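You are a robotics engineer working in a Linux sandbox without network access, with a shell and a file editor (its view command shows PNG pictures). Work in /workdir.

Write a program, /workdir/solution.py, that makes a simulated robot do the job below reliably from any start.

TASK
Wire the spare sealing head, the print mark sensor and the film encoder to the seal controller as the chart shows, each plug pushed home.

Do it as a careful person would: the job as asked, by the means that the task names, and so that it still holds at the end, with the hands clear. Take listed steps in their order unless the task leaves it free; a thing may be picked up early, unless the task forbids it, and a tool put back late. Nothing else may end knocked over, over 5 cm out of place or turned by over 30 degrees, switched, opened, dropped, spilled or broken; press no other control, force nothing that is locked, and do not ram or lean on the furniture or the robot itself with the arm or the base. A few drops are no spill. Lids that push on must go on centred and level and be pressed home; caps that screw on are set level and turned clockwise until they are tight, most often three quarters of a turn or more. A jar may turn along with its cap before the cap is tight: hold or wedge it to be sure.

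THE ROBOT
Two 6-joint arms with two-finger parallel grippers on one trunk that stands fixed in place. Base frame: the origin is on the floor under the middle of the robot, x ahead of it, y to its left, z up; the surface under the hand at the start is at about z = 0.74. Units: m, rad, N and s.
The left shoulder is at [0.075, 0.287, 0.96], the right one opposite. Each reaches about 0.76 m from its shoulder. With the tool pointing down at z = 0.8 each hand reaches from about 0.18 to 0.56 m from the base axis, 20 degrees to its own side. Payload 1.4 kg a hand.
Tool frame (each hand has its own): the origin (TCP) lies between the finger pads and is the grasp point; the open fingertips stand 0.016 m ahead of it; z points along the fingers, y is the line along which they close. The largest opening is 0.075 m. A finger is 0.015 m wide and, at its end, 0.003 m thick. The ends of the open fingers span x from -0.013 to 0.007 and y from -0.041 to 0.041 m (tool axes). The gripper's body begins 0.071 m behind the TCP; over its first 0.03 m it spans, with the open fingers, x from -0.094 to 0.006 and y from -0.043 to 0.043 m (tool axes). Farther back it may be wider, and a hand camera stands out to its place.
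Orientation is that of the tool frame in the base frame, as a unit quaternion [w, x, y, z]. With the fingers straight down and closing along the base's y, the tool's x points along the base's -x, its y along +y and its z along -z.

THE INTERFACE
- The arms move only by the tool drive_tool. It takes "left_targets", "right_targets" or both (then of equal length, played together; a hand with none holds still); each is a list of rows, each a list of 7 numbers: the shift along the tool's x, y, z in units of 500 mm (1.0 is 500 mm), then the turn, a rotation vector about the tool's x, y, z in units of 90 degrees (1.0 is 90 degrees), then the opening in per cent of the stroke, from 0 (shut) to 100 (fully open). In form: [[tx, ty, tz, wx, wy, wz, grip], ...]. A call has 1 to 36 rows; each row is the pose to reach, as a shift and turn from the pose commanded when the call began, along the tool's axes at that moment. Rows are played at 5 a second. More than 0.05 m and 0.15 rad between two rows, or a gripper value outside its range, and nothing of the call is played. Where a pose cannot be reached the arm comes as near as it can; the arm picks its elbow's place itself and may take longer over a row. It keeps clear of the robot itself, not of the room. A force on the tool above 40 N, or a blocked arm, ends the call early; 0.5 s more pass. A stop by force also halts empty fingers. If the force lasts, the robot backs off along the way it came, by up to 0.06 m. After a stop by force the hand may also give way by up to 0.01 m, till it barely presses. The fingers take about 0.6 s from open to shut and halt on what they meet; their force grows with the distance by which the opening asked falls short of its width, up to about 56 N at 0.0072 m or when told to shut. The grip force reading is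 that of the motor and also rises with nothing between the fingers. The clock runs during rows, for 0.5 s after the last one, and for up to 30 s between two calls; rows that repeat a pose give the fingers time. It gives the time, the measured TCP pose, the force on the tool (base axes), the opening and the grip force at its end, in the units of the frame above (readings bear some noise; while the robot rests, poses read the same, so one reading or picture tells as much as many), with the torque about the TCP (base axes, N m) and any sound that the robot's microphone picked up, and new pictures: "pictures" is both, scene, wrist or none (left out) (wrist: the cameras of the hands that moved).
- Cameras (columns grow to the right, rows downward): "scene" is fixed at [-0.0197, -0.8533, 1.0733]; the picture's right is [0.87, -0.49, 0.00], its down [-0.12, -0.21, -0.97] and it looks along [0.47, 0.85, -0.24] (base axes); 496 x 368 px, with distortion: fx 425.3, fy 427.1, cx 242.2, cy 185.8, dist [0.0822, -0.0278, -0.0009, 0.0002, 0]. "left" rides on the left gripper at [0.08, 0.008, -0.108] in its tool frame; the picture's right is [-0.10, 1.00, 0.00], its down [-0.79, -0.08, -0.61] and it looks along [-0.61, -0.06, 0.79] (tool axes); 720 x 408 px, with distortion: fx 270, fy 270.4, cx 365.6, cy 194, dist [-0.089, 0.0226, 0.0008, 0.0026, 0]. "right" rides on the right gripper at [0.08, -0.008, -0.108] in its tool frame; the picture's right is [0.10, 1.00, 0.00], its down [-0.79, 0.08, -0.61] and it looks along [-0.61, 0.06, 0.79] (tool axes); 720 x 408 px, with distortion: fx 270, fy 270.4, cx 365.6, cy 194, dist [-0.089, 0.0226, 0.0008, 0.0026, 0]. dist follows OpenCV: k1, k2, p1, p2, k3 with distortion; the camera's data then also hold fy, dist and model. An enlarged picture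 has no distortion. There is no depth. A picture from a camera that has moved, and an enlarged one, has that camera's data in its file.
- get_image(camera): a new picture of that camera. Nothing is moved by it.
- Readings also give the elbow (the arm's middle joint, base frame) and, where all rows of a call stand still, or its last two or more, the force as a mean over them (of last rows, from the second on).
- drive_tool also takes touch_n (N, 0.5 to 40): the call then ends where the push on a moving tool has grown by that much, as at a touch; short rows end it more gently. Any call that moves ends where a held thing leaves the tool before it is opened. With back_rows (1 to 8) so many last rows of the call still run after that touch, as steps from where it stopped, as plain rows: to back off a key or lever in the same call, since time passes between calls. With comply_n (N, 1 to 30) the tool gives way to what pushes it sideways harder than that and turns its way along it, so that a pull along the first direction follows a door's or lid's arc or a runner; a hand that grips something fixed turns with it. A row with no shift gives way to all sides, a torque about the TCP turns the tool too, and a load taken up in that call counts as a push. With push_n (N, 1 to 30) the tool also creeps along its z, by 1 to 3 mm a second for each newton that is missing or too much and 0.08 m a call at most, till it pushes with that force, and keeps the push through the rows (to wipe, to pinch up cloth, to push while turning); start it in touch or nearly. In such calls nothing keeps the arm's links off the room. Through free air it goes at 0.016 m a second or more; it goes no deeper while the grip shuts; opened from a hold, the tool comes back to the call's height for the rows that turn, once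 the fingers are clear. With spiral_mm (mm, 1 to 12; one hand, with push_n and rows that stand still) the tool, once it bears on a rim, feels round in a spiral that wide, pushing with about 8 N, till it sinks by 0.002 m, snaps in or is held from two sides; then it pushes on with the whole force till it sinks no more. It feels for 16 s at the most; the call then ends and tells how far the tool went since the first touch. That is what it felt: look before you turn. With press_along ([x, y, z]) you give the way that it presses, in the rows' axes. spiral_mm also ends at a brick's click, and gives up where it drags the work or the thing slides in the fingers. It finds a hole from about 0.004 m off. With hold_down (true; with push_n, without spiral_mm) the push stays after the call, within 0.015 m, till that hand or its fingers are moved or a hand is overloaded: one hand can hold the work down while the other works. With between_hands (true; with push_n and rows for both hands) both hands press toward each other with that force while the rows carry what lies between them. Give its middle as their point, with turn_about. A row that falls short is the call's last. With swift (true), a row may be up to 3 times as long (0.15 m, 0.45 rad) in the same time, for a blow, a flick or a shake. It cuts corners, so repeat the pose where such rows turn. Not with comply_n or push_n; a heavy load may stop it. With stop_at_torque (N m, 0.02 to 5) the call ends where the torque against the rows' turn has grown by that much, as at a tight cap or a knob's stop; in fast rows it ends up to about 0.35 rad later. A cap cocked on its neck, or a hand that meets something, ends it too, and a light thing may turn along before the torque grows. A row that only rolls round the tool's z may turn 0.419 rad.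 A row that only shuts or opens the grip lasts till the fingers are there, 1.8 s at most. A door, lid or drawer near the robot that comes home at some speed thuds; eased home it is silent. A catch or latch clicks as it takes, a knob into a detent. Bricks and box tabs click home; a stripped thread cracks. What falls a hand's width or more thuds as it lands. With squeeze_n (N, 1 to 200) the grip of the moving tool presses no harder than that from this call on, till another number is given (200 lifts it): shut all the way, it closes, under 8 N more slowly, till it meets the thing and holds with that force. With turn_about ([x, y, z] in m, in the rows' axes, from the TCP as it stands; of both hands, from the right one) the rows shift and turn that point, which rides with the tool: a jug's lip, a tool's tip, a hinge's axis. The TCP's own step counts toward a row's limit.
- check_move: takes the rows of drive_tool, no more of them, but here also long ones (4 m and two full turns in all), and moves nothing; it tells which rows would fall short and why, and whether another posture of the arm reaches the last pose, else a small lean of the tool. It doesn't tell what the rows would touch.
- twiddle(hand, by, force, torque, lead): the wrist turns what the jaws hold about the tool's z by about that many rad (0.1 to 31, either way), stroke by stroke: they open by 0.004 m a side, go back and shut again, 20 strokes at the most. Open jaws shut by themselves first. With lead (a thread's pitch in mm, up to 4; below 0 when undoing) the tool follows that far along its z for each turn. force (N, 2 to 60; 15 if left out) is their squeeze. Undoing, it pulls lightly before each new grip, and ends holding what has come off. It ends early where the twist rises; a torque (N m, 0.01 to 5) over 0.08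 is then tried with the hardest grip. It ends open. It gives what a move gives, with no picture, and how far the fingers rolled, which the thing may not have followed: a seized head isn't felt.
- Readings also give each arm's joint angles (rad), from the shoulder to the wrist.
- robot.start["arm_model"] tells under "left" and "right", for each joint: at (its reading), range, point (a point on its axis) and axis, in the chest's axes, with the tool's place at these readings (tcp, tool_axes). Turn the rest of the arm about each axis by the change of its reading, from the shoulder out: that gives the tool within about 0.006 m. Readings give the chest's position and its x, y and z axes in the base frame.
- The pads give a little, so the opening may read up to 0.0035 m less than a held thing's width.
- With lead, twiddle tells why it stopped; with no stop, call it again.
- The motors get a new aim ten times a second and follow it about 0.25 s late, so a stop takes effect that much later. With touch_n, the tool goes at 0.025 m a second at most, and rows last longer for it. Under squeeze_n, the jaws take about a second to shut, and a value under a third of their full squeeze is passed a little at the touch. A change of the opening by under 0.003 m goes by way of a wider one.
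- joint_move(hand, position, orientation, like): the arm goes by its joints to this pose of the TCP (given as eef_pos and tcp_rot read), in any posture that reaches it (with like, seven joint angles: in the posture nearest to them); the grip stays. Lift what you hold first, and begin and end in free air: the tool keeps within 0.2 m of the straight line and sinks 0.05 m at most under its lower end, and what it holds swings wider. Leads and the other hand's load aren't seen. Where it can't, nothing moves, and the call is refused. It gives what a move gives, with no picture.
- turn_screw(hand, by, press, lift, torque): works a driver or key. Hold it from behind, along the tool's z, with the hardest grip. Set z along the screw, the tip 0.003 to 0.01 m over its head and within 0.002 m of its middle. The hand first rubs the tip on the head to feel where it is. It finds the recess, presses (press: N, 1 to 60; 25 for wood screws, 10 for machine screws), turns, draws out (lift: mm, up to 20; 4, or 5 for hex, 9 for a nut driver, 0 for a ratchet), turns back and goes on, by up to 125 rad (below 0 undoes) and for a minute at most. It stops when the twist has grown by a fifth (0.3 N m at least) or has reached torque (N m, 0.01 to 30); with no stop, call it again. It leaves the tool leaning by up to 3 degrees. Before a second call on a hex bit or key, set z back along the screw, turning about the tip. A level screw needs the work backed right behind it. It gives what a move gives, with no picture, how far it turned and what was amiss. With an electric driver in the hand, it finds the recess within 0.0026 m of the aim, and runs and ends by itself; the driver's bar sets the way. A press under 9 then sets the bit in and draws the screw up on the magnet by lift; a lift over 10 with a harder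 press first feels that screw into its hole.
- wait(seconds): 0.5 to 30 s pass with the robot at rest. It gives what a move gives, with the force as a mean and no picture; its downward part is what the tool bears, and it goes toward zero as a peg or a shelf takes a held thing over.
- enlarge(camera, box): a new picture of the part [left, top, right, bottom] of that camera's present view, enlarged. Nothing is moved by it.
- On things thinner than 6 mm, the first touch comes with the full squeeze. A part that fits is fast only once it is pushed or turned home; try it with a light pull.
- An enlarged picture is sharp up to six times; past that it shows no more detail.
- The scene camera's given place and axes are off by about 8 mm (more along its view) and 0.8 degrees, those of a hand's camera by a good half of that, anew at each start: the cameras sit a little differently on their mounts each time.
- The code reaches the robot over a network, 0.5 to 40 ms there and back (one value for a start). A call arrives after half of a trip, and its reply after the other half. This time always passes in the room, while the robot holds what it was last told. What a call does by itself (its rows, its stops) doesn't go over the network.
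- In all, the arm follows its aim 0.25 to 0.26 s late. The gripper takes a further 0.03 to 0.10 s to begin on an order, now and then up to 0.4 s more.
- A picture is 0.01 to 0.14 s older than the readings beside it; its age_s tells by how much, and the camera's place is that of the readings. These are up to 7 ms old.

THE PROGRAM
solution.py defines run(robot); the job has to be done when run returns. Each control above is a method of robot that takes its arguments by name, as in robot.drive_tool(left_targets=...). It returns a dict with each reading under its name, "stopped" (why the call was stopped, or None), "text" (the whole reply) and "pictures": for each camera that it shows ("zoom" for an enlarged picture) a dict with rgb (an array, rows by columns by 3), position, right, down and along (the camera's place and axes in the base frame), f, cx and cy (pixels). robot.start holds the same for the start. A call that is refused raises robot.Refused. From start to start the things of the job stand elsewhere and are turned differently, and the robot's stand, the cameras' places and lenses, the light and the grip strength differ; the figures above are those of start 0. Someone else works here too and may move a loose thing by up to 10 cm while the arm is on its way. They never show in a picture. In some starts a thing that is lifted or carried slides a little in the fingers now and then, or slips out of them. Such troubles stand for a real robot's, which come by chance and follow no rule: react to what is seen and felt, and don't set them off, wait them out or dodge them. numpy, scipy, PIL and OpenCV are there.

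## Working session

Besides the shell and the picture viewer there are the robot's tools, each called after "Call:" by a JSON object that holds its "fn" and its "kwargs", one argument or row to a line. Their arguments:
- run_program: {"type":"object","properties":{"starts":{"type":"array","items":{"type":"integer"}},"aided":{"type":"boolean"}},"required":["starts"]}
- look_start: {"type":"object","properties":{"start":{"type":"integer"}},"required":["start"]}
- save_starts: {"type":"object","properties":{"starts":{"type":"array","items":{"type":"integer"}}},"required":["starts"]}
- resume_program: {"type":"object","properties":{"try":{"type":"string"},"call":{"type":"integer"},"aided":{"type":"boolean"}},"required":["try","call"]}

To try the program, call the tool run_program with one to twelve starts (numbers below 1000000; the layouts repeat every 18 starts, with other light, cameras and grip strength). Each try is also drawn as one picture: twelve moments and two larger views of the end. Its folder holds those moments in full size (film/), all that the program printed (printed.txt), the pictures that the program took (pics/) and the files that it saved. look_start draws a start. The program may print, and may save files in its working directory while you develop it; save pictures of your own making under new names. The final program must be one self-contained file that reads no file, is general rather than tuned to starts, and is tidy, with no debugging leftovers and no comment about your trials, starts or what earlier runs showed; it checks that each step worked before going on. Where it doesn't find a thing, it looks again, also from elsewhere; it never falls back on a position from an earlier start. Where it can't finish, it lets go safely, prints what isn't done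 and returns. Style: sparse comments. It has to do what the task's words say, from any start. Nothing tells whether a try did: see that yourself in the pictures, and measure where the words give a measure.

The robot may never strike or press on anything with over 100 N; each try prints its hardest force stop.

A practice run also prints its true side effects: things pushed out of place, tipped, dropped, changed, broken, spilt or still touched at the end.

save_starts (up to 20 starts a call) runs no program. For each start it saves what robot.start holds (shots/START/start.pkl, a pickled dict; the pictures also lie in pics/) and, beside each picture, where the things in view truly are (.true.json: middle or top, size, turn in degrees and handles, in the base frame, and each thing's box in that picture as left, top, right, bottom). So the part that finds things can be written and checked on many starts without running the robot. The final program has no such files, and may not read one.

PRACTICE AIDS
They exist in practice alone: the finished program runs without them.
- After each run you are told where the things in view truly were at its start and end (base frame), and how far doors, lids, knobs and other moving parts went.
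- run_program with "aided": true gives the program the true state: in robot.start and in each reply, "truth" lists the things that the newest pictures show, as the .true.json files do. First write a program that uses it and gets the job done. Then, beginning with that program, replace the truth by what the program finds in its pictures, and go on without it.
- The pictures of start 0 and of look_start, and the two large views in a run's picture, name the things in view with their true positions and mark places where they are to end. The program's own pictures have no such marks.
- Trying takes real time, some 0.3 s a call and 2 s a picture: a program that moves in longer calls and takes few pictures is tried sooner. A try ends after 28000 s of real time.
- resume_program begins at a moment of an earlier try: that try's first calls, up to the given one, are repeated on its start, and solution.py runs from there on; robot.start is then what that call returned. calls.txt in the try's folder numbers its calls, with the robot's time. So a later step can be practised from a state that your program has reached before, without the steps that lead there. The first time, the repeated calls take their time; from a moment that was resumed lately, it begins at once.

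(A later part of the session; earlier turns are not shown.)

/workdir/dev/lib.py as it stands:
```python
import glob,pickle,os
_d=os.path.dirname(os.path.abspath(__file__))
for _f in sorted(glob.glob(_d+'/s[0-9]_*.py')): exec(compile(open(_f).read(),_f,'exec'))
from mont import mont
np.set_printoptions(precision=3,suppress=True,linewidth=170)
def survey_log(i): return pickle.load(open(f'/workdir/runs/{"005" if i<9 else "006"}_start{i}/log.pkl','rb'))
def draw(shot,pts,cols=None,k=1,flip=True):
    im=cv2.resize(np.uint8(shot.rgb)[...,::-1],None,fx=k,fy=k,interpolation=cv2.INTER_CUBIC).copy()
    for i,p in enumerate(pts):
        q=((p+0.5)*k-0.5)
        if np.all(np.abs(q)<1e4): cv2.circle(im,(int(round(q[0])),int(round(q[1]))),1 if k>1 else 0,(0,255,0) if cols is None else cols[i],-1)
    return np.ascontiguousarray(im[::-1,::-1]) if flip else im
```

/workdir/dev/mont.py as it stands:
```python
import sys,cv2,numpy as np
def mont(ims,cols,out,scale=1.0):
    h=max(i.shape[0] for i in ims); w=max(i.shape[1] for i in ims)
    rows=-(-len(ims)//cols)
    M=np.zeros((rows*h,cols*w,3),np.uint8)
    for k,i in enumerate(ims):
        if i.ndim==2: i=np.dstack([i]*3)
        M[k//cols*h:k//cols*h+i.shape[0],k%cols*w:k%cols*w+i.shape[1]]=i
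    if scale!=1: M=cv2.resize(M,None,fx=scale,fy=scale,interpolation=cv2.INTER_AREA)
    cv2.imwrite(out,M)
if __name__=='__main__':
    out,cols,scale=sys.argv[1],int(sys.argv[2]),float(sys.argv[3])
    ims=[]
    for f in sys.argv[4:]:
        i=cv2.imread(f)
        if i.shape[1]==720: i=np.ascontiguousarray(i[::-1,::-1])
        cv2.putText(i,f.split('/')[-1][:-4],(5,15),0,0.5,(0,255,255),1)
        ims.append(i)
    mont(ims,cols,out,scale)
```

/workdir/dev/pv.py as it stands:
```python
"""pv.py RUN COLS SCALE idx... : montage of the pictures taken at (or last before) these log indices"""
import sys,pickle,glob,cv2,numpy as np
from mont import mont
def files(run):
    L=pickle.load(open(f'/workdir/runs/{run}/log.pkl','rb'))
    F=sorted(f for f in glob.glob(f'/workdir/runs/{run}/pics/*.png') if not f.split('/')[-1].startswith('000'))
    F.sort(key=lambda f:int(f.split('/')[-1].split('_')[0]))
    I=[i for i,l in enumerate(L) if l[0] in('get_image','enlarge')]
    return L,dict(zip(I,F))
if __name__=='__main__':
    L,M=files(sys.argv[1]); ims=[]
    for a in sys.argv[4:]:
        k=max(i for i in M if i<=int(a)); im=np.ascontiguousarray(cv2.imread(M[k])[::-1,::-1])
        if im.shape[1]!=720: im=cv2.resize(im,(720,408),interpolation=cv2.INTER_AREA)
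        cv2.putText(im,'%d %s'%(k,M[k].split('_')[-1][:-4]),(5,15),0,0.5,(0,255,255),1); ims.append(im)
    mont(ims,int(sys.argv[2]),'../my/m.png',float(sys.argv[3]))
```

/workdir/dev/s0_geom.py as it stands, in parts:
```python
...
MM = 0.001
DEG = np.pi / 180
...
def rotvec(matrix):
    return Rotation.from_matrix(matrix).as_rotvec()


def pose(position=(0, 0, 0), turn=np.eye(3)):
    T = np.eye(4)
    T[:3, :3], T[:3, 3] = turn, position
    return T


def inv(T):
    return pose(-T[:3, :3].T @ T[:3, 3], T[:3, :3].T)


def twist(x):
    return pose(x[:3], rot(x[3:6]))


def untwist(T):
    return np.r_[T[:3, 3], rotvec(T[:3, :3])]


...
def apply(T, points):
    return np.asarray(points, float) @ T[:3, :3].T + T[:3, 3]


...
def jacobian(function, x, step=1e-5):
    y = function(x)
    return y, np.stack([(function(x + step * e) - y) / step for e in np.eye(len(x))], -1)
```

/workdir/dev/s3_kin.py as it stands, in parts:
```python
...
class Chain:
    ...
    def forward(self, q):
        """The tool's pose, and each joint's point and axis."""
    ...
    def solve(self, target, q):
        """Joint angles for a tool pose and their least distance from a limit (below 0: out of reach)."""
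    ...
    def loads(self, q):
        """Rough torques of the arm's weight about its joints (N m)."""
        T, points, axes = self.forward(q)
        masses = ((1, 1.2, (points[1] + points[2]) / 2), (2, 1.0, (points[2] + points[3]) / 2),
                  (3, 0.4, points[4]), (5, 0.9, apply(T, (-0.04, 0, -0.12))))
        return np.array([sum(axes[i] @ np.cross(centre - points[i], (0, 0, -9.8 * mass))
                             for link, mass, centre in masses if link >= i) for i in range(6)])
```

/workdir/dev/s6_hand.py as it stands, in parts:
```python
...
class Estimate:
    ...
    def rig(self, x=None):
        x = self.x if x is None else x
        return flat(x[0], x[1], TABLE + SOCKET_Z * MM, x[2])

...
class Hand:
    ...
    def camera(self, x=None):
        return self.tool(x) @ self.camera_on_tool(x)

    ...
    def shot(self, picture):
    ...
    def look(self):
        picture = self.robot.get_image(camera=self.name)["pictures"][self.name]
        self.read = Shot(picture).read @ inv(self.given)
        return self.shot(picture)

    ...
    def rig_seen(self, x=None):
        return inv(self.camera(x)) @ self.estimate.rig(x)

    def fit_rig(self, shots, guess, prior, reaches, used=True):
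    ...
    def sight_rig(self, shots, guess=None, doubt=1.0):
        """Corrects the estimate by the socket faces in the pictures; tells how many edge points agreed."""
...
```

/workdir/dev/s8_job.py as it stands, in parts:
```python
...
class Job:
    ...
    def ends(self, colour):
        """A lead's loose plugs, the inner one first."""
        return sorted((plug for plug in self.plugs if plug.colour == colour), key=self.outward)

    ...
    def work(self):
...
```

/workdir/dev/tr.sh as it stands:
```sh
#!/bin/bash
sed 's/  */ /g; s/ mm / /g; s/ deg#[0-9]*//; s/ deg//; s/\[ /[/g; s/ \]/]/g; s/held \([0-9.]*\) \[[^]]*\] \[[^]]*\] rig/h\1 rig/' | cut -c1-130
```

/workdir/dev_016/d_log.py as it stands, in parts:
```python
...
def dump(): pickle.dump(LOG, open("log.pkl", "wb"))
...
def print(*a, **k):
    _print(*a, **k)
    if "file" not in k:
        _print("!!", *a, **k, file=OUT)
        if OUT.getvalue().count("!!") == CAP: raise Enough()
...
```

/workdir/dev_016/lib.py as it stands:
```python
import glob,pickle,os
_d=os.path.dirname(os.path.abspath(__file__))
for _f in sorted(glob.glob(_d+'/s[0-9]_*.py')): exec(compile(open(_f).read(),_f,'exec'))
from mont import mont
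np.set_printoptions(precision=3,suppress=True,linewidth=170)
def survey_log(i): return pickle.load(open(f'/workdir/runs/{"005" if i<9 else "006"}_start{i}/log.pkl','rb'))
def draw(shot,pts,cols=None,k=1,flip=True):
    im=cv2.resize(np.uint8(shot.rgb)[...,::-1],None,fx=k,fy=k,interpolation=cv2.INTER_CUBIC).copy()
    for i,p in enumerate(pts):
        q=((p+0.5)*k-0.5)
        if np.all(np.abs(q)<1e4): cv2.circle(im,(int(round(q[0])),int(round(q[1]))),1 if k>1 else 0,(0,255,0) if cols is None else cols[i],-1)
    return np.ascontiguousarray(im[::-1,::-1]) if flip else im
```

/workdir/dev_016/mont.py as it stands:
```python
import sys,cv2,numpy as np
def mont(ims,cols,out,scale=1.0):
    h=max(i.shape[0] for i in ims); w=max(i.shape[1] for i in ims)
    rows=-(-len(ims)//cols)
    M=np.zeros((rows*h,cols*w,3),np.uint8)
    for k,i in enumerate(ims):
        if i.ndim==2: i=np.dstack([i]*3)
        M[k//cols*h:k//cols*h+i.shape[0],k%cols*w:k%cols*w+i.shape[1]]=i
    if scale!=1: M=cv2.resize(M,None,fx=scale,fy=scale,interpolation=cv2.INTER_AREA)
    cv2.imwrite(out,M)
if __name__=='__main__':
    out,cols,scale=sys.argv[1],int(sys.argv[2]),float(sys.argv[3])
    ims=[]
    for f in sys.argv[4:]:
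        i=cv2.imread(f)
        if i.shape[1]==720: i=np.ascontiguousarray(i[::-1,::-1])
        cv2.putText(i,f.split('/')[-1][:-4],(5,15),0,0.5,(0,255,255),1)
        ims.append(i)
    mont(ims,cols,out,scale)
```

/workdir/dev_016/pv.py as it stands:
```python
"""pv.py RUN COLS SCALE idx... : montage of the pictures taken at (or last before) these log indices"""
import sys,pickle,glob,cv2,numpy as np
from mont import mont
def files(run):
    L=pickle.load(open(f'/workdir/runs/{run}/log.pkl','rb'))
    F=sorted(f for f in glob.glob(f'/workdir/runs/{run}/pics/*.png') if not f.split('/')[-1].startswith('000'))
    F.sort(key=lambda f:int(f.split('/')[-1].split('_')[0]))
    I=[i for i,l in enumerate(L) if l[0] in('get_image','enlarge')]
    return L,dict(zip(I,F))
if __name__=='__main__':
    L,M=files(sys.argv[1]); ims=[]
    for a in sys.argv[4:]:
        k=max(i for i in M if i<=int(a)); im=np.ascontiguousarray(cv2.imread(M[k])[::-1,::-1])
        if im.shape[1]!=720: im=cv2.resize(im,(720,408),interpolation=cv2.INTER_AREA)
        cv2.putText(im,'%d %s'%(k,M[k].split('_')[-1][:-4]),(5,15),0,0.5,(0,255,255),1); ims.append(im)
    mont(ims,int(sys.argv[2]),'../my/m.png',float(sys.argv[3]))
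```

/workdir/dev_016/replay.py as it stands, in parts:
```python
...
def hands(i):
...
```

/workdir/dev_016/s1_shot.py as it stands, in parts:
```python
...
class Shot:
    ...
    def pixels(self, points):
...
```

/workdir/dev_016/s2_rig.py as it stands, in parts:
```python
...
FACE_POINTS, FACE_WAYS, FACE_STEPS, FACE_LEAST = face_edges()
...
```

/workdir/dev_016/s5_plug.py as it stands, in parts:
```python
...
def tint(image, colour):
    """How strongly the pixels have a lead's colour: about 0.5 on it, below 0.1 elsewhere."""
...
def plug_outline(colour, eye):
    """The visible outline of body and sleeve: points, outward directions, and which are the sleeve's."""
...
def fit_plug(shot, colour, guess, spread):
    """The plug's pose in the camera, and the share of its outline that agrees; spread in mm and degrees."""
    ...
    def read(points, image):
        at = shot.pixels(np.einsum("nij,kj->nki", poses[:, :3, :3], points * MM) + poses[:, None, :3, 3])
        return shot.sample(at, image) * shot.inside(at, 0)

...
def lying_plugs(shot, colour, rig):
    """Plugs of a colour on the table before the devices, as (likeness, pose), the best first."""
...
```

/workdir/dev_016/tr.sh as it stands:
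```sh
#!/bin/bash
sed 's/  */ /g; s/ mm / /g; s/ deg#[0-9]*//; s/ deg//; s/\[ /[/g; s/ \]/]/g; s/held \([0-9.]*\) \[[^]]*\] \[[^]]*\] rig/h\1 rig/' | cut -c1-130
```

```bash
cd /workdir/dev && sed -n '/#43 STEP/,/#52 STEP/p' ../runs/017_start2/trace.txt | ./tr.sh; python pv.py 017_start2 2 1 46 47 && cp ../my/m.png ../my/m1.png && python pv.py 017_start7 2 1 41 45 51 265 && python -c "
import cv2,numpy as np
cv2.imwrite('../my/m.png',np.vstack([cv2.imread('../my/m1.png'),cv2.imread('../my/m.png')]))" && echo ok
```

```text
#43 STEP connect 105 t=107
#47 close 0.29 1 [56.2 -2.8 -14.5] [0.5 -1.2 0.4]
#47 close 0.23 1 [-2.7 -0.9 -1.1] [0.2 -0.7 4.1]
!! Setback: the plug is not where it was seen.
#52 survey b(186,261,90) b(171,-190,-84) y(75,-79,84) g(56,-228,-90) y(80,-532,-66) r(120,86,-72) g(34,225,84) r(161,537,78) 
#52 STEP connect 105 t=137
ok
```

View /workdir/my/m.png

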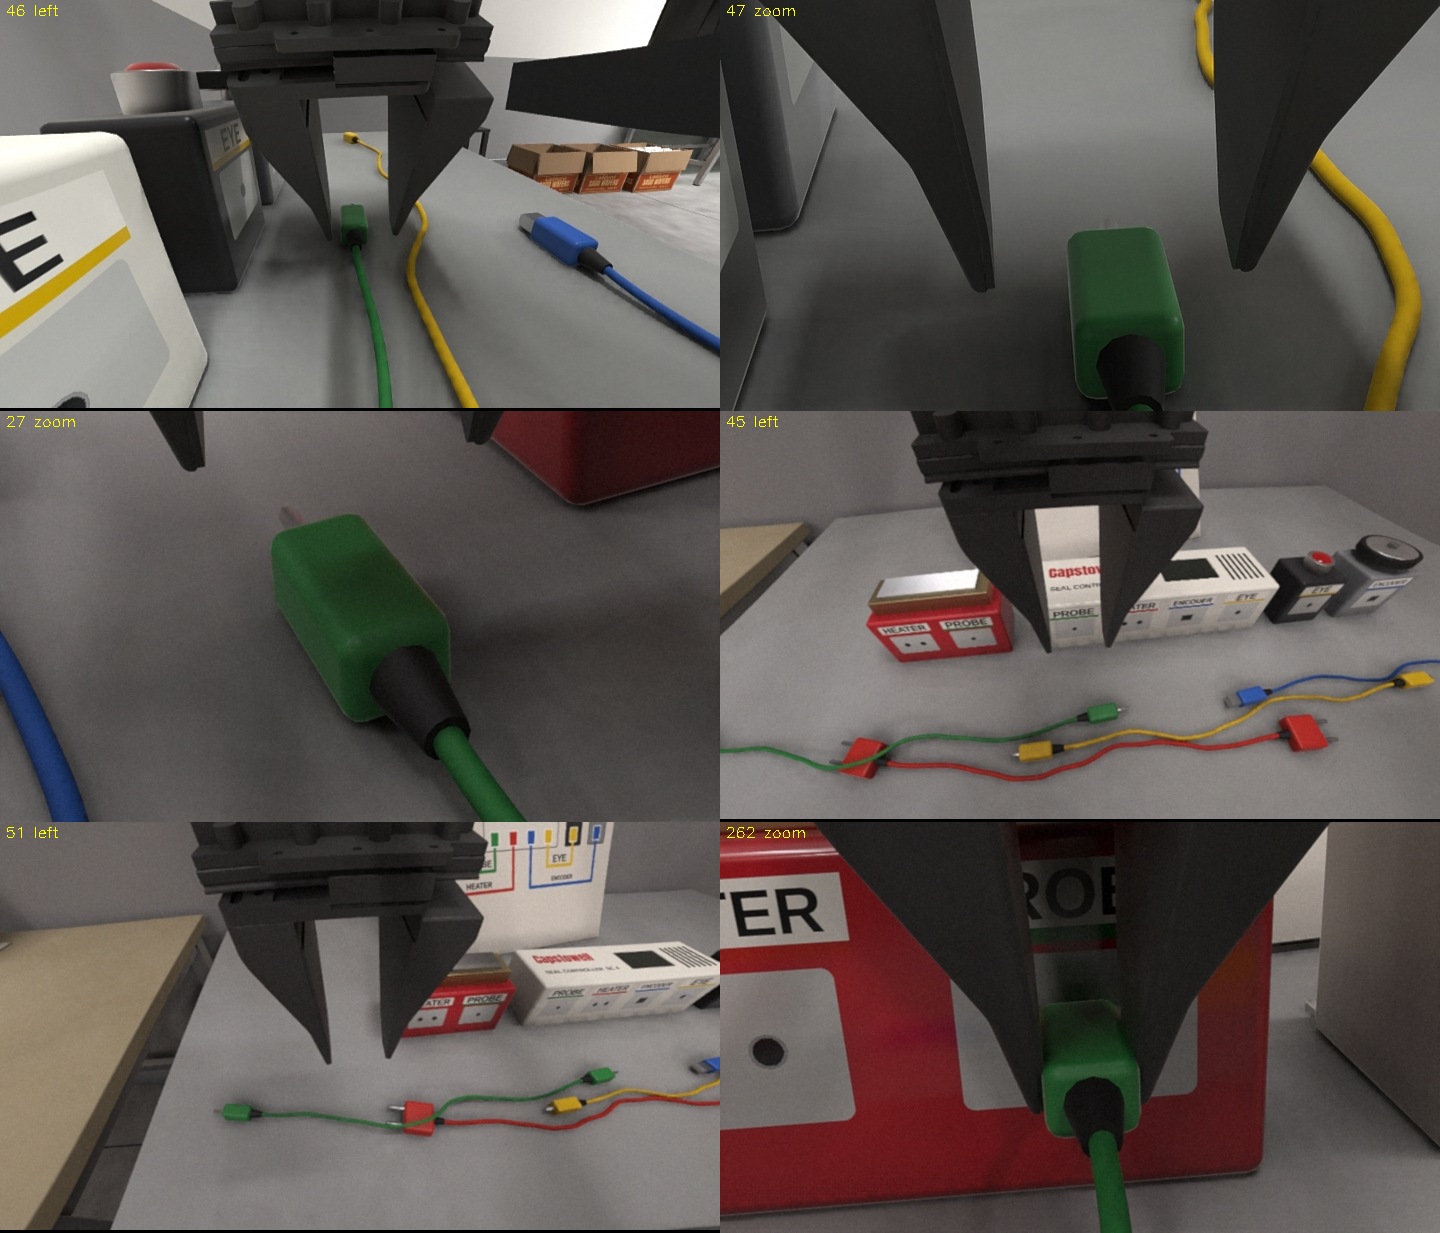

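```bash
cd /workdir/dev && cat > rep.py <<'E'
"""Replays a logged try through the present code, up to a call."""
from lib import *
import lib,sys
from pv import files
class Stop(Exception): pass
class Replay:
    class Refused(Exception): pass
    def __init__(s,run,until):
        s.L,s.M=files(run); s.i=0; s.until=until; s.start=s.L[0][2]; s.t=0
    def reply(s,i):
        o=dict(s.L[i][2])
        if i in s.M:
            (c,p),=o['pictures'].items(); o['pictures']={c:dict(p,rgb=cv2.imread(s.M[i])[...,::-1].copy())}
        return o
    def __getattr__(s,name):
        def call(**k):
            if s.i>=s.until: raise Stop()
            s.i+=1
            if s.L[s.i][0]!=name: print('diverged',s.i,name,s.L[s.i][0]); raise Stop()
            return s.reply(s.i)
        return call
def fmt(T):
    x=untwist(T); return "%s %s"%(np.round(x[:3]*1e3,1),np.round(x[3:]/DEG,1))
lib.fmt=fmt; lib.desc=lambda g:''
def replay(run,until,show=10**9):
    R=Replay(run,until); lib.log=lambda *a,**k: print('#%d'%R.i,*a,**k) if R.i>=show else None
    job=Job(R)
    try: job.work()
    except Stop: pass
    return R,job
E
cat > t27.py <<'E'
from rep import *
R,job=replay('017_start2',45); H=job.hands[1]; R.until=99
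plug=job.ends('green')[0]
x0=job.estimate.x.copy(); wide=H.look(); c0=H.camera(); print('rig',H.sight_rig([wide]),fmt(inv(c0)@H.camera()))
pts=[];cols=[]
for T,col in [(plug.pose,(0,0,255))]+[(T,(255,0,0)) for l,T in lying_plugs(wide,'green',job.estimate.rig())]:
    print(fmt(inv(plug.pose)@T)); g=inv(wide.camera)@T
    p=wide.pixels(apply(g,plug_outline('green',inv(g)[:3,3])[0])); pts+=list(p); cols+=[col]*len(p)
    s,a=fit_plug(wide,'green',g,(5,5,3,4,4,6)); print(a,fmt(inv(g)@s)); p=wide.pixels(apply(s,plug_outline('green',inv(s)[:3,3])[0])); pts+=list(p); cols+=[(0,255,255) if col[2] else (255,255,0)]*len(p)
im=draw(wide,pts,cols,5)[170*5:290*5,300*5:410*5]
t=np.clip(tint(wide.image,'green')*400,0,255).astype(np.uint8)[::-1,::-1]; t=cv2.resize(t[170:290,300:410],None,fx=5,fy=5)
mont([im,t],2,'../my/m.png'); print(H.gains, wide.rgb[408-215,720-354], tint(wide.image,'green')[408-215,720-354])
E
python t27.py
```

```text
rig 0 [ 0.  0. -0.] [0. 0. 0.]
[0. 0. 0.] [0. 0. 0.]
0.22522522522522523 [-2.7 -0.9 -1.1] [ 0.2 -0.7  4.1]
[64.8  2.2  0. ] [0. 0. 0.]
0.38613861386138615 [-0.5  2.4  1.2] [ 0.5 -0.5  7.5]
[0.985 0.998 1.018] [46.301 77.832 48.842] 0.45689344
```

View /workdir/my/m.png

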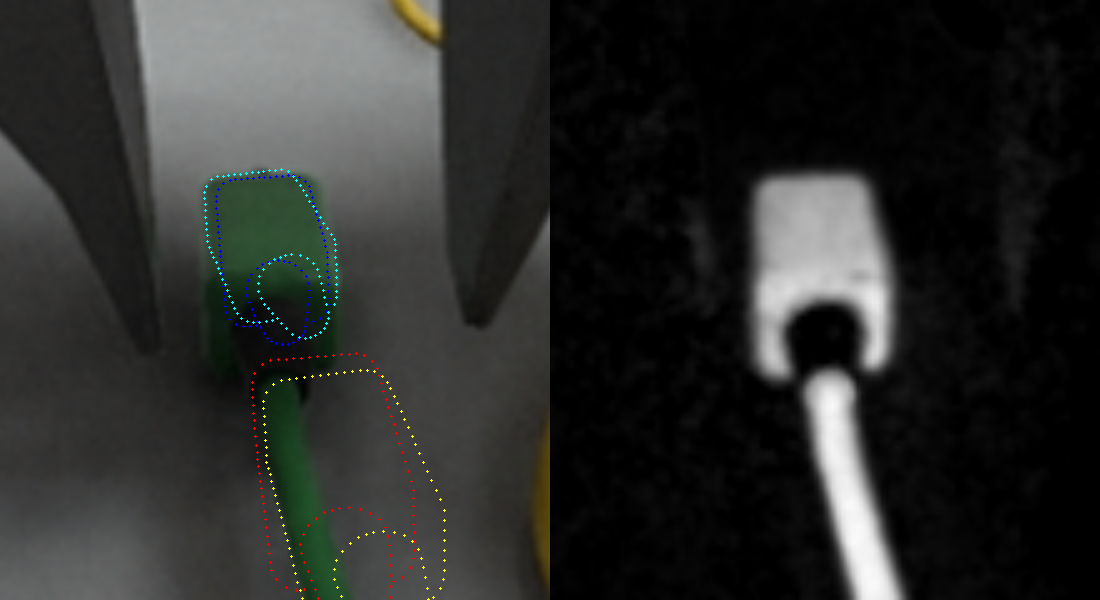

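```bash
cd /workdir/dev && cat > t27.py <<'E'
from rep import *
R,job=replay('017_start2',45); H=job.hands[1]; R.until=99
plug=job.ends('green')[0]
print('x',job.estimate.x[H.part]/DEG); print('sd',np.sqrt(np.diag(job.estimate.P))[H.part]/DEG); print('q',H.q,H.chain.loads(H.q))
r0=H.read; wide=H.look(); print('read change',fmt(inv(r0)@H.read), 'cmd-read',fmt(inv(H.read)@H.command), R.L[45][2]['text'][:0], R.L[46][2]['pictures']['left'].get('age_s'))
T=lying_plugs(wide,'green',job.estimate.rig())[0][1]; g=inv(wide.camera)@T
for k in (0.7,0.8,0.9,1,1.1):
    gg=g.copy(); gg[:3,3]*=k
    s,a=fit_plug(wide,'green',gg,(5,5,3,4,4,6)); print(k,round(a,2),fmt(inv(plug.pose)@wide.camera@s))
g=H.rig_seen(); J=jacobian(lambda x: untwist(inv(g)@H.rig_seen(x)),job.estimate.x)[1]; print('prior sd',np.sqrt(np.diag(J@job.estimate.P@J.T))*np.r_[[1e3]*3,[1/DEG]*3])
p=wide.pixels(apply(g,FACE_POINTS)); cv2.imwrite('../my/m.png',draw(wide,p[apply(g,FACE_POINTS)[:,2]>0.02],k=2))
for i in (44,45): print(R.L[i][0],{k:len(v) for k,v in R.L[i][1].items()}); print(R.L[i][2]['text'][:420])
E
python t27.py
```

```text
x [-0.412 -0.249  0.566  2.965  2.998 -2.199  0.038  0.002 -0.017 -0.453 -0.051  0.04  -0.    -0.    -0.     0.002 -0.009  0.001]
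sd [0.34  0.672 0.661 0.361 0.312 0.478 0.083 0.126 0.428 0.257 0.24  0.39  0.22  0.22  0.22  0.22  0.219 0.22 ]
q [ 0.874  1.234  0.674  0.757  1.192 -0.592] [ 0.    12.23   5.151  0.721  0.119 -0.001]
read change [-0.8  1.5  0.1] [-0.1 -0.2  0. ] cmd-read [-3.3 -1.9 -2.1] [ 0.1 -0.   0.4]  0.112
0.7 0.34 [ 3.1  4.4 23.9] [-0.3  1.7 -2.7]
0.8 0.58 [22.4  4.3 16.8] [ 1.1 -1.9 -1. ]
0.9 0.52 [39.1  4.2 10.7] [ 1.7 -3.   0.3]
1 0.39 [64.2  4.6  1.2] [ 0.5 -0.5  7.5]
1.1 0.35 [87.5  4.1 -7.6] [-0.7  0.  -0.8]
prior sd [2.791 2.762 4.408 0.773 0.553 0.346]
drive_tool {'right_targets': 10}
time: 123.5
left_eef_pos: [0.265, 0.266, 1.0051]
left_tcp_rot: [0.096, -0.027, 0.995, -0.03]
left_force: [-0.6, 0.8, -0.4]
left_ft_torque: [-0.01, -0.02, 0.0]
left_width: 0.0459
left_grasp_force: 0.1
left_joint angles: [0.103, -0.257, 0.0, 1.934, 1.267, 1.536, 0.161]
left_elbow: [0.013, 0.305, 1.215]
right_eef_pos: [0.2827, -0.5169, 0.9696]
right_tcp_rot: [0.084, -0.014, 0.996, 0.001]
right_force: [0.0, 0.9, -1.1]
ri
drive_tool {'left_targets': 18}
time: 127.8
left_eef_pos: [0.4131, -0.1824, 0.7952]
left_tcp_rot: [0.203, 0.671, 0.68, -0.214]
left_force: [-1.5, 1.7, 0.7]
left_ft_torque: [0.0, 0.0, 0.02]
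left_width: 0.0319
left_grasp_force: 0.1
left_joint angles: [0.874, 1.234, 0.0, 0.674, 0.757, 1.192, -0.592]
left_elbow: [0.233, 0.0939, 1.0471]
right_eef_pos: [0.2828, -0.517, 0.9696]
right_tcp_rot: [0.086, -0.014, 0.996, 0.0]
right_force: [-0.5, 0.3, -0.4]
righ
```

View /workdir/my/m.png

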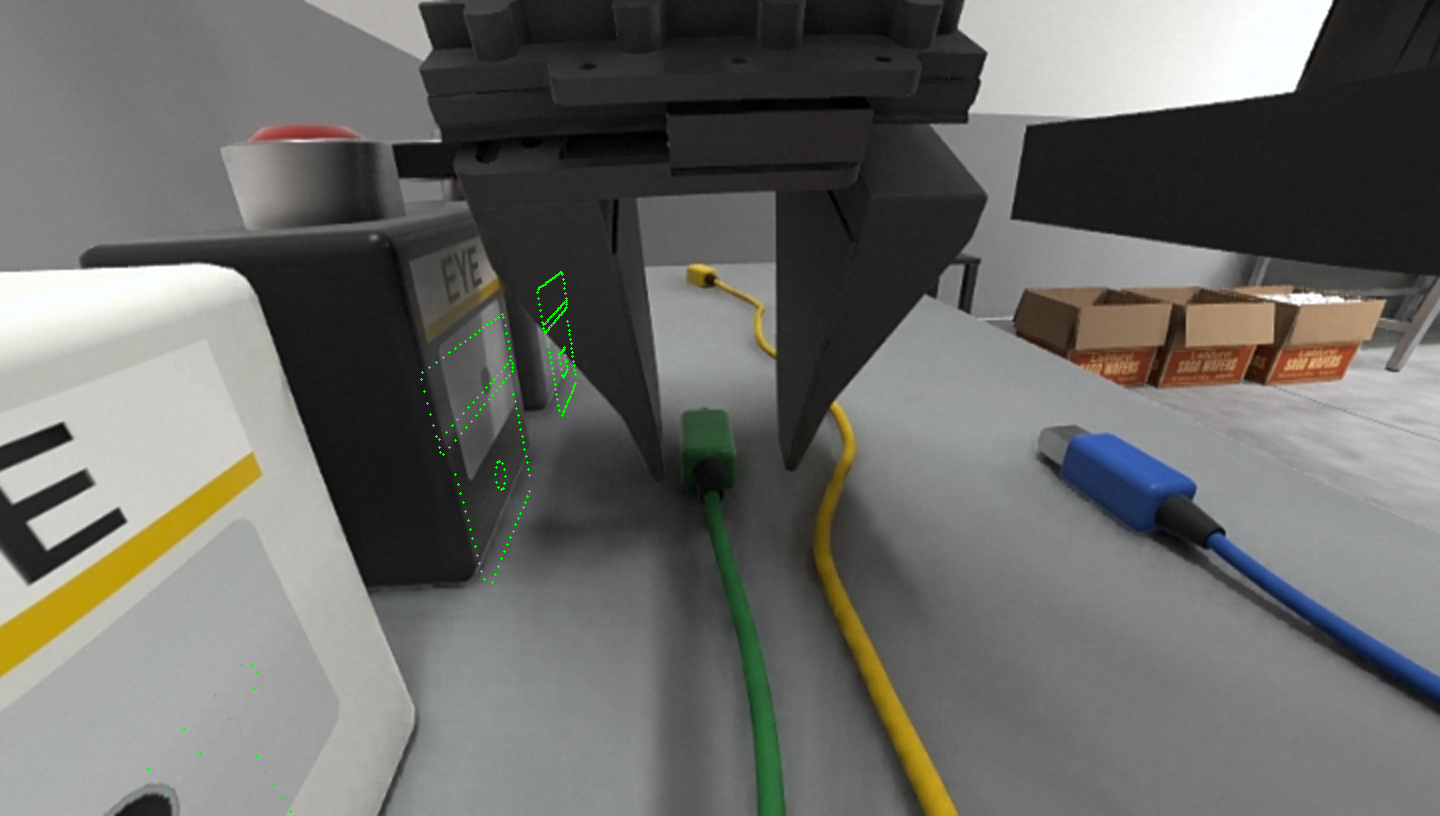

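```bash
cd /workdir/dev && cat > t28.py <<'E'
from rep import *
run=sys.argv[1]; recs=[]
orig=Hand.sight_rig
def spy(self,shots,guess=None,doubt=1.0):
    g=self.rig_seen(); c=self.camera(); J=jacobian(lambda x: untwist(inv(c)@self.camera(x)@inv(self.estimate.rig(x))@self.estimate.rig()),self.estimate.x)[1]
    n=orig(self,shots,guess,doubt)
    recs.append(dict(i=self.robot.i,name=self.name,n=n,q=self.q.copy(),read=self.read.copy(),before=g,after=self.rig_seen(),mount=self.mount,x=self.estimate.x.copy()))
    return n
Hand.sight_rig=spy
R,job=replay(run,10**6)
pickle.dump(recs,open(f'rec_{run}.pkl','wb')); print(run,R.i,len(recs))
E
time (for s in 2 0 4 5; do python t28.py 017_start$s 2>&1 | tail -1; done & for s in 7 9 12 15; do python t28.py 017_start$s 2>&1 | tail -1; done; wait)
```

```text
IndexError: list index out of range
017_start2 406 97
017_start0 329 82
Still running in the background as job /tmp/bash_jobs.1000/1f8ce19f6778 (pid 5198).
```

```bash
cd /workdir/dev && cat > t29.py <<'E'
from rep import *
run=sys.argv[1]
recs=pickle.load(open(f'rec_{run}.pkl','rb')); R=Replay(run,0); job=Job(R)
print('final',recs[-1]['x'][:3]); 
for H in job.hands.values(): print(H.name,recs[-1]['x'][H.part][:12]/DEG)
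for r in recs:
    H=job.hands[1 if r['name']=='left' else -1]; H.mount=r['mount']; H.q=r['q']; H.read=r['read']
    tcp=inv(H.mount)[:3,3]
    a=apply(inv(r['after']),tcp); b=apply(inv(r['before']),tcp)
    job.estimate.x=recs[-1]['x'].copy(); job.estimate.x[H.part][12:]=0; f=apply(inv(H.rig_seen()),tcp)
    if r['n']==0 or np.linalg.norm(a-b)>0.005 or np.linalg.norm(a-f)>0.005: print(r['i'],r['name'][0],r['n'],'at',(a*1e3).round(),'innov',((a-b)*1e3).round(1),'vs final',((a-f)*1e3).round(1),'loads',H.chain.loads(H.q)[1:5].round(1))
E
python t29.py 017_start2 | sed 's/  */ /g; s/\[ /[/g; s/ \]/]/g'
```

```text
final [0.466 0.055 0.026]
left [-0.579 -0.739 0.577 2.996 3.203 -2.091 0.092 0.044 0.034 -0.26 0.026 0.317]
right [2.076 0.327 -0.056 -0.22 0.901 2.539 -0.007 -0.038 0.421 0.164 0.182 -0.375]
6 l 745 at [-94. 101. 152.] innov [29. -29.7 -5.9] vs final [0.2 1. -0.7] loads [5.3 5.1 0.8 -0.1]
13 r 635 at [-98. -172. 159.] innov [-8.3 7.1 -0.8] vs final [-0.2 -0.5 -0.8] loads [5.3 5.1 0.8 -0.1]
17 l 585 at [-213. 224. 223.] innov [-2.9 -5.6 -0.9] vs final [-0.5 -0.8 -0.5] loads [2.8 4.8 0.4 0.]
46 l 0 at [-55. -216. 7.] innov [0. 0. -0.] vs final [-1. -1.5 3.1] loads [12.2 5.2 0.7 0.1]
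55 l 0 at [-59. -212. 1.] innov [0. 0. -0.] vs final [-1.2 -1.7 2.8] loads [12.2 5.1 0.7 0.1]
64 l 0 at [-56. -216. 6.] innov [0. 0. -0.] vs final [-1.3 -1.7 2.6] loads [12.2 5.2 0.7 0.1]
128 l 0 at [-166. 391. 12.] innov [0. -0. -0.] vs final [-1.1 0. -0.1] loads [4.8 3.4 0.5 -0.1]
134 l 0 at [-173. 390. 26.] innov [0. -0. -0.] vs final [-1.1 -0. -0.2] loads [4.6 3.6 0.5 -0.1]
251 r 0 at [-92. -474. 13.] innov [-0. -0. 0.] vs final [-0.4 0.5 -0.1] loads [6.5 3.7 0.5 -0.1]
258 r 0 at [-97. -476. 24.] innov [-0. -0. 0.] vs final [-0.4 0.5 -0.1] loads [6.3 3.8 0.5 -0.1]
320 l 137 at [-51. -154. 16.] innov [4. 4. -0.7] vs final [2.9 3. 0.3] loads [10.6 4.9 0.9 0.]
```

```bash
cd /workdir/dev && cat /tmp/bash_jobs.1000/1f8ce19f6778/stdout; cat > t30.py <<'E'
from rep import *
run='017_start2'
recs=pickle.load(open(f'rec_{run}.pkl','rb')); R=Replay(run,0); job=Job(R); H=job.hands[1]; H.gains=np.array([0.985,0.998,1.018])
for r in recs:
    if r['i'] not in (46,55,320): continue
    H.mount=r['mount']; H.q=r['q']; H.read=r['read']; H.width=0.032; job.estimate.x=recs[-1]['x'].copy()
    s=H.shot(R.reply(r['i'])['pictures']['left']); rig=job.estimate.rig(); cam=H.camera(); best=None
    for dz in range(-28,8,4):
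      for dy in (-12,-6,0,6,12):
        g=inv(pose((0,dy*MM,dz*MM))@cam)@rig
        x,c,a,f=H.fit_rig([s],g,np.diag([.004**2]*3+[.02**2]*3),(5,3,2))
        if best is None or a>best[0]: best=(a,f,g@twist(x))
    true=rig@inv(best[2]); D=true@inv(cam)
    T,pts,ax=H.chain.forward(H.q); d=np.r_[apply(D,cam[:3,3])-cam[:3,3],0.3*rotvec(D[:3,:3])]
    J=np.r_[np.cross(ax,cam[:3,3]-pts).T,0.3*ax.T]
    print(r['i'],best[:2],'cam shift',d[:3]*1e3,'rot',d[3:]/0.3/DEG,'joints',np.linalg.solve(J.T@J+1e-4*np.eye(6),J.T@d)/DEG,'fk-read',fmt(inv(H.read)@T),'q',H.q)
    if r['i']==46: p=s.pixels(apply(best[2],FACE_POINTS)); cv2.imwrite('../my/m.png',draw(s,p[apply(best[2],FACE_POINTS)[:,2]>0.02],k=1))
E
python t30.py
```

```text
IndexError: list index out of range
017_start2 406 97
017_start0 329 82
017_start9 382 88
46 (np.int64(57), np.int64(80)) cam shift [  0.383   0.314 -12.337] rot [2.267 1.433 0.128] joints [ 0.018  5.038 -6.867  4.454  0.379 -0.044] fk-read [ 0.8 -1.5 -0. ] [0.  0.2 0.1] q [ 0.874  1.234  0.674  0.757  1.192 -0.592]
55 (np.int64(98), np.int64(113)) cam shift [-3.201 10.743 -7.187] rot [ 1.784  0.822 -0.096] joints [-0.336 -1.307  4.566 -1.101  0.275 -0.656] fk-read [ 0.8 -1.2 -0.5] [-0.   0.2  0. ] q [ 0.874  1.236  0.688  0.764  1.194 -0.593]
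320 (np.int64(185), np.int64(204)) cam shift [1.782 2.405 1.   ] rot [ 0.52  -0.483  0.156] joints [-0.187 -0.066  0.066  0.137  0.557 -0.434] fk-read [ 0.1 -0.6 -0.7] [-0.1  0.1  0.1] q [ 0.873  0.862  1.386  0.279  1.459 -0.372]
```

```bash
cd /workdir/dev && kill -- -$(cat /tmp/bash_jobs.1000/1f8ce19f6778/pid) 2>/dev/null; for s in 0 9; do python t29.py 017_start$s | sed 's/  */ /g; s/\[ /[/g; s/ \]/]/g' | grep -v " 0 at"; done; grep -h "close" ../runs/017_*/trace.txt | awk '{print $3}' | sort | tr '\n' ' '; echo; grep -h "close" ../runs/017_*/trace.txt | sed 's/[][]/ /g' | awk '($5^2+$6^2+$7^2>49)' | ./tr.sh; grep -h "down miss" ../runs/017_*/trace.txt | sed 's/[][]/ /g' | awk '{print int(sqrt($4^2+$5^2+$6^2))}' | sort -n | uniq -c | tr '\n' ' '
```

```text
final [0.483 -0.062 0.002]
left [-0.011 -0.752 0.438 -2.051 1.257 4.788 0.071 0.034 0.318 0.057 0.244 0.254]
right [1.343 -0.711 0.559 -2.314 3.351 -1.504 0.026 -0.061 0.346 0.073 -0.022 -0.254]
6 l 609 at [-100. 189. 161.] innov [23. 59.3 1.6] vs final [0.2 -0.1 -0.6] loads [5.3 5.1 0.8 -0.1]
13 r 759 at [-98. -67. 166.] innov [-2. -2. 6.8] vs final [0.9 -0.8 -0.3] loads [5.3 5.1 0.8 -0.1]
final [0.471 -0.071 -0.027]
left [1.015 -0.347 -0.124 -0.807 -0.394 2.151 0.033 0.038 0.217 0.195 -0.227 -0.292]
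right [-1.107 -0.19 0.07 2.077 0.679 -2.449 0.025 0.109 0.149 -0.007 -0.122 -0.336]
6 l 664 at [-100. 190. 161.] innov [22.1 59.4 1.6] vs final [-0.2 0.1 0.2] loads [5.3 5.1 0.8 -0.1]
13 r 786 at [-98. -78. 153.] innov [0.4 -12.3 -5.3] vs final [-0.7 -0.7 0.5] loads [5.3 5.1 0.8 -0.1]
0.04 0.21 0.23 0.23 0.27 0.29 0.60 0.62 0.64 0.66 0.67 0.68 0.69 0.69 0.69 0.69 0.71 0.71 0.72 0.72 0.73 0.73 0.74 0.74 0.75 0.75 0.76 0.76 0.76 0.77 0.77 0.77 0.77 0.77 0.78 0.78 0.78 0.79 0.79 0.80 0.80 0.80 0.80 0.81 0.82 0.82 0.82 0.82 0.82 0.82 0.83 0.83 0.83 0.84 0.84 0.84 0.84 0.84 0.84 0.85 0.85 0.85 0.86 0.86 0.86 0.86 0.86 0.86 0.86 0.86 0.87 0.87 0.87 0.87 0.87 0.87 0.88 0.88 0.88 0.88 0.88 0.88 0.88 0.88 0.88 0.88 0.88 0.89 0.89 0.89 0.90 0.90 0.90 0.91 0.91 0.91 0.91 0.91 0.92 0.92 0.92 0.92 0.92 0.93 0.93 the 
#83 close 0.72 1 3.5 6.2 -3.4 0.7 -0.7 3.3
#51 close 0.83 1 3.9 -7.8 8. -0.1 -0.1 -3.9
#28 close 0.88 1 -2.1 7.5 -0. 0.1 0.6 4.5
#47 close 0.29 1 56.2 -2.8 -14.5 0.5 -1.2 0.4
#56 close 0.04 1 54.4 8.8 3.2 -1. -2.4 -16.
#56 close 0.27 1 -5.9 -3.7 -3.6 -1.1 -0.6 3.3
#65 close 0.23 1 29.3 -7.8 -5.8 3.4 -5. -1.3
#28 close 0.73 1 -3.8 6.5 -0.1 -0.9 0.8 4.4
#99 close 0.92 1 -1. -7.3 0.5 -0.7 -0.3 -0.7
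#170 close 0.89 1 -2.1 7.6 -0.5 0.3 0.5 6.6
      1 0      17 1      36 2      27 3      10 4       5 5       3 6 
```

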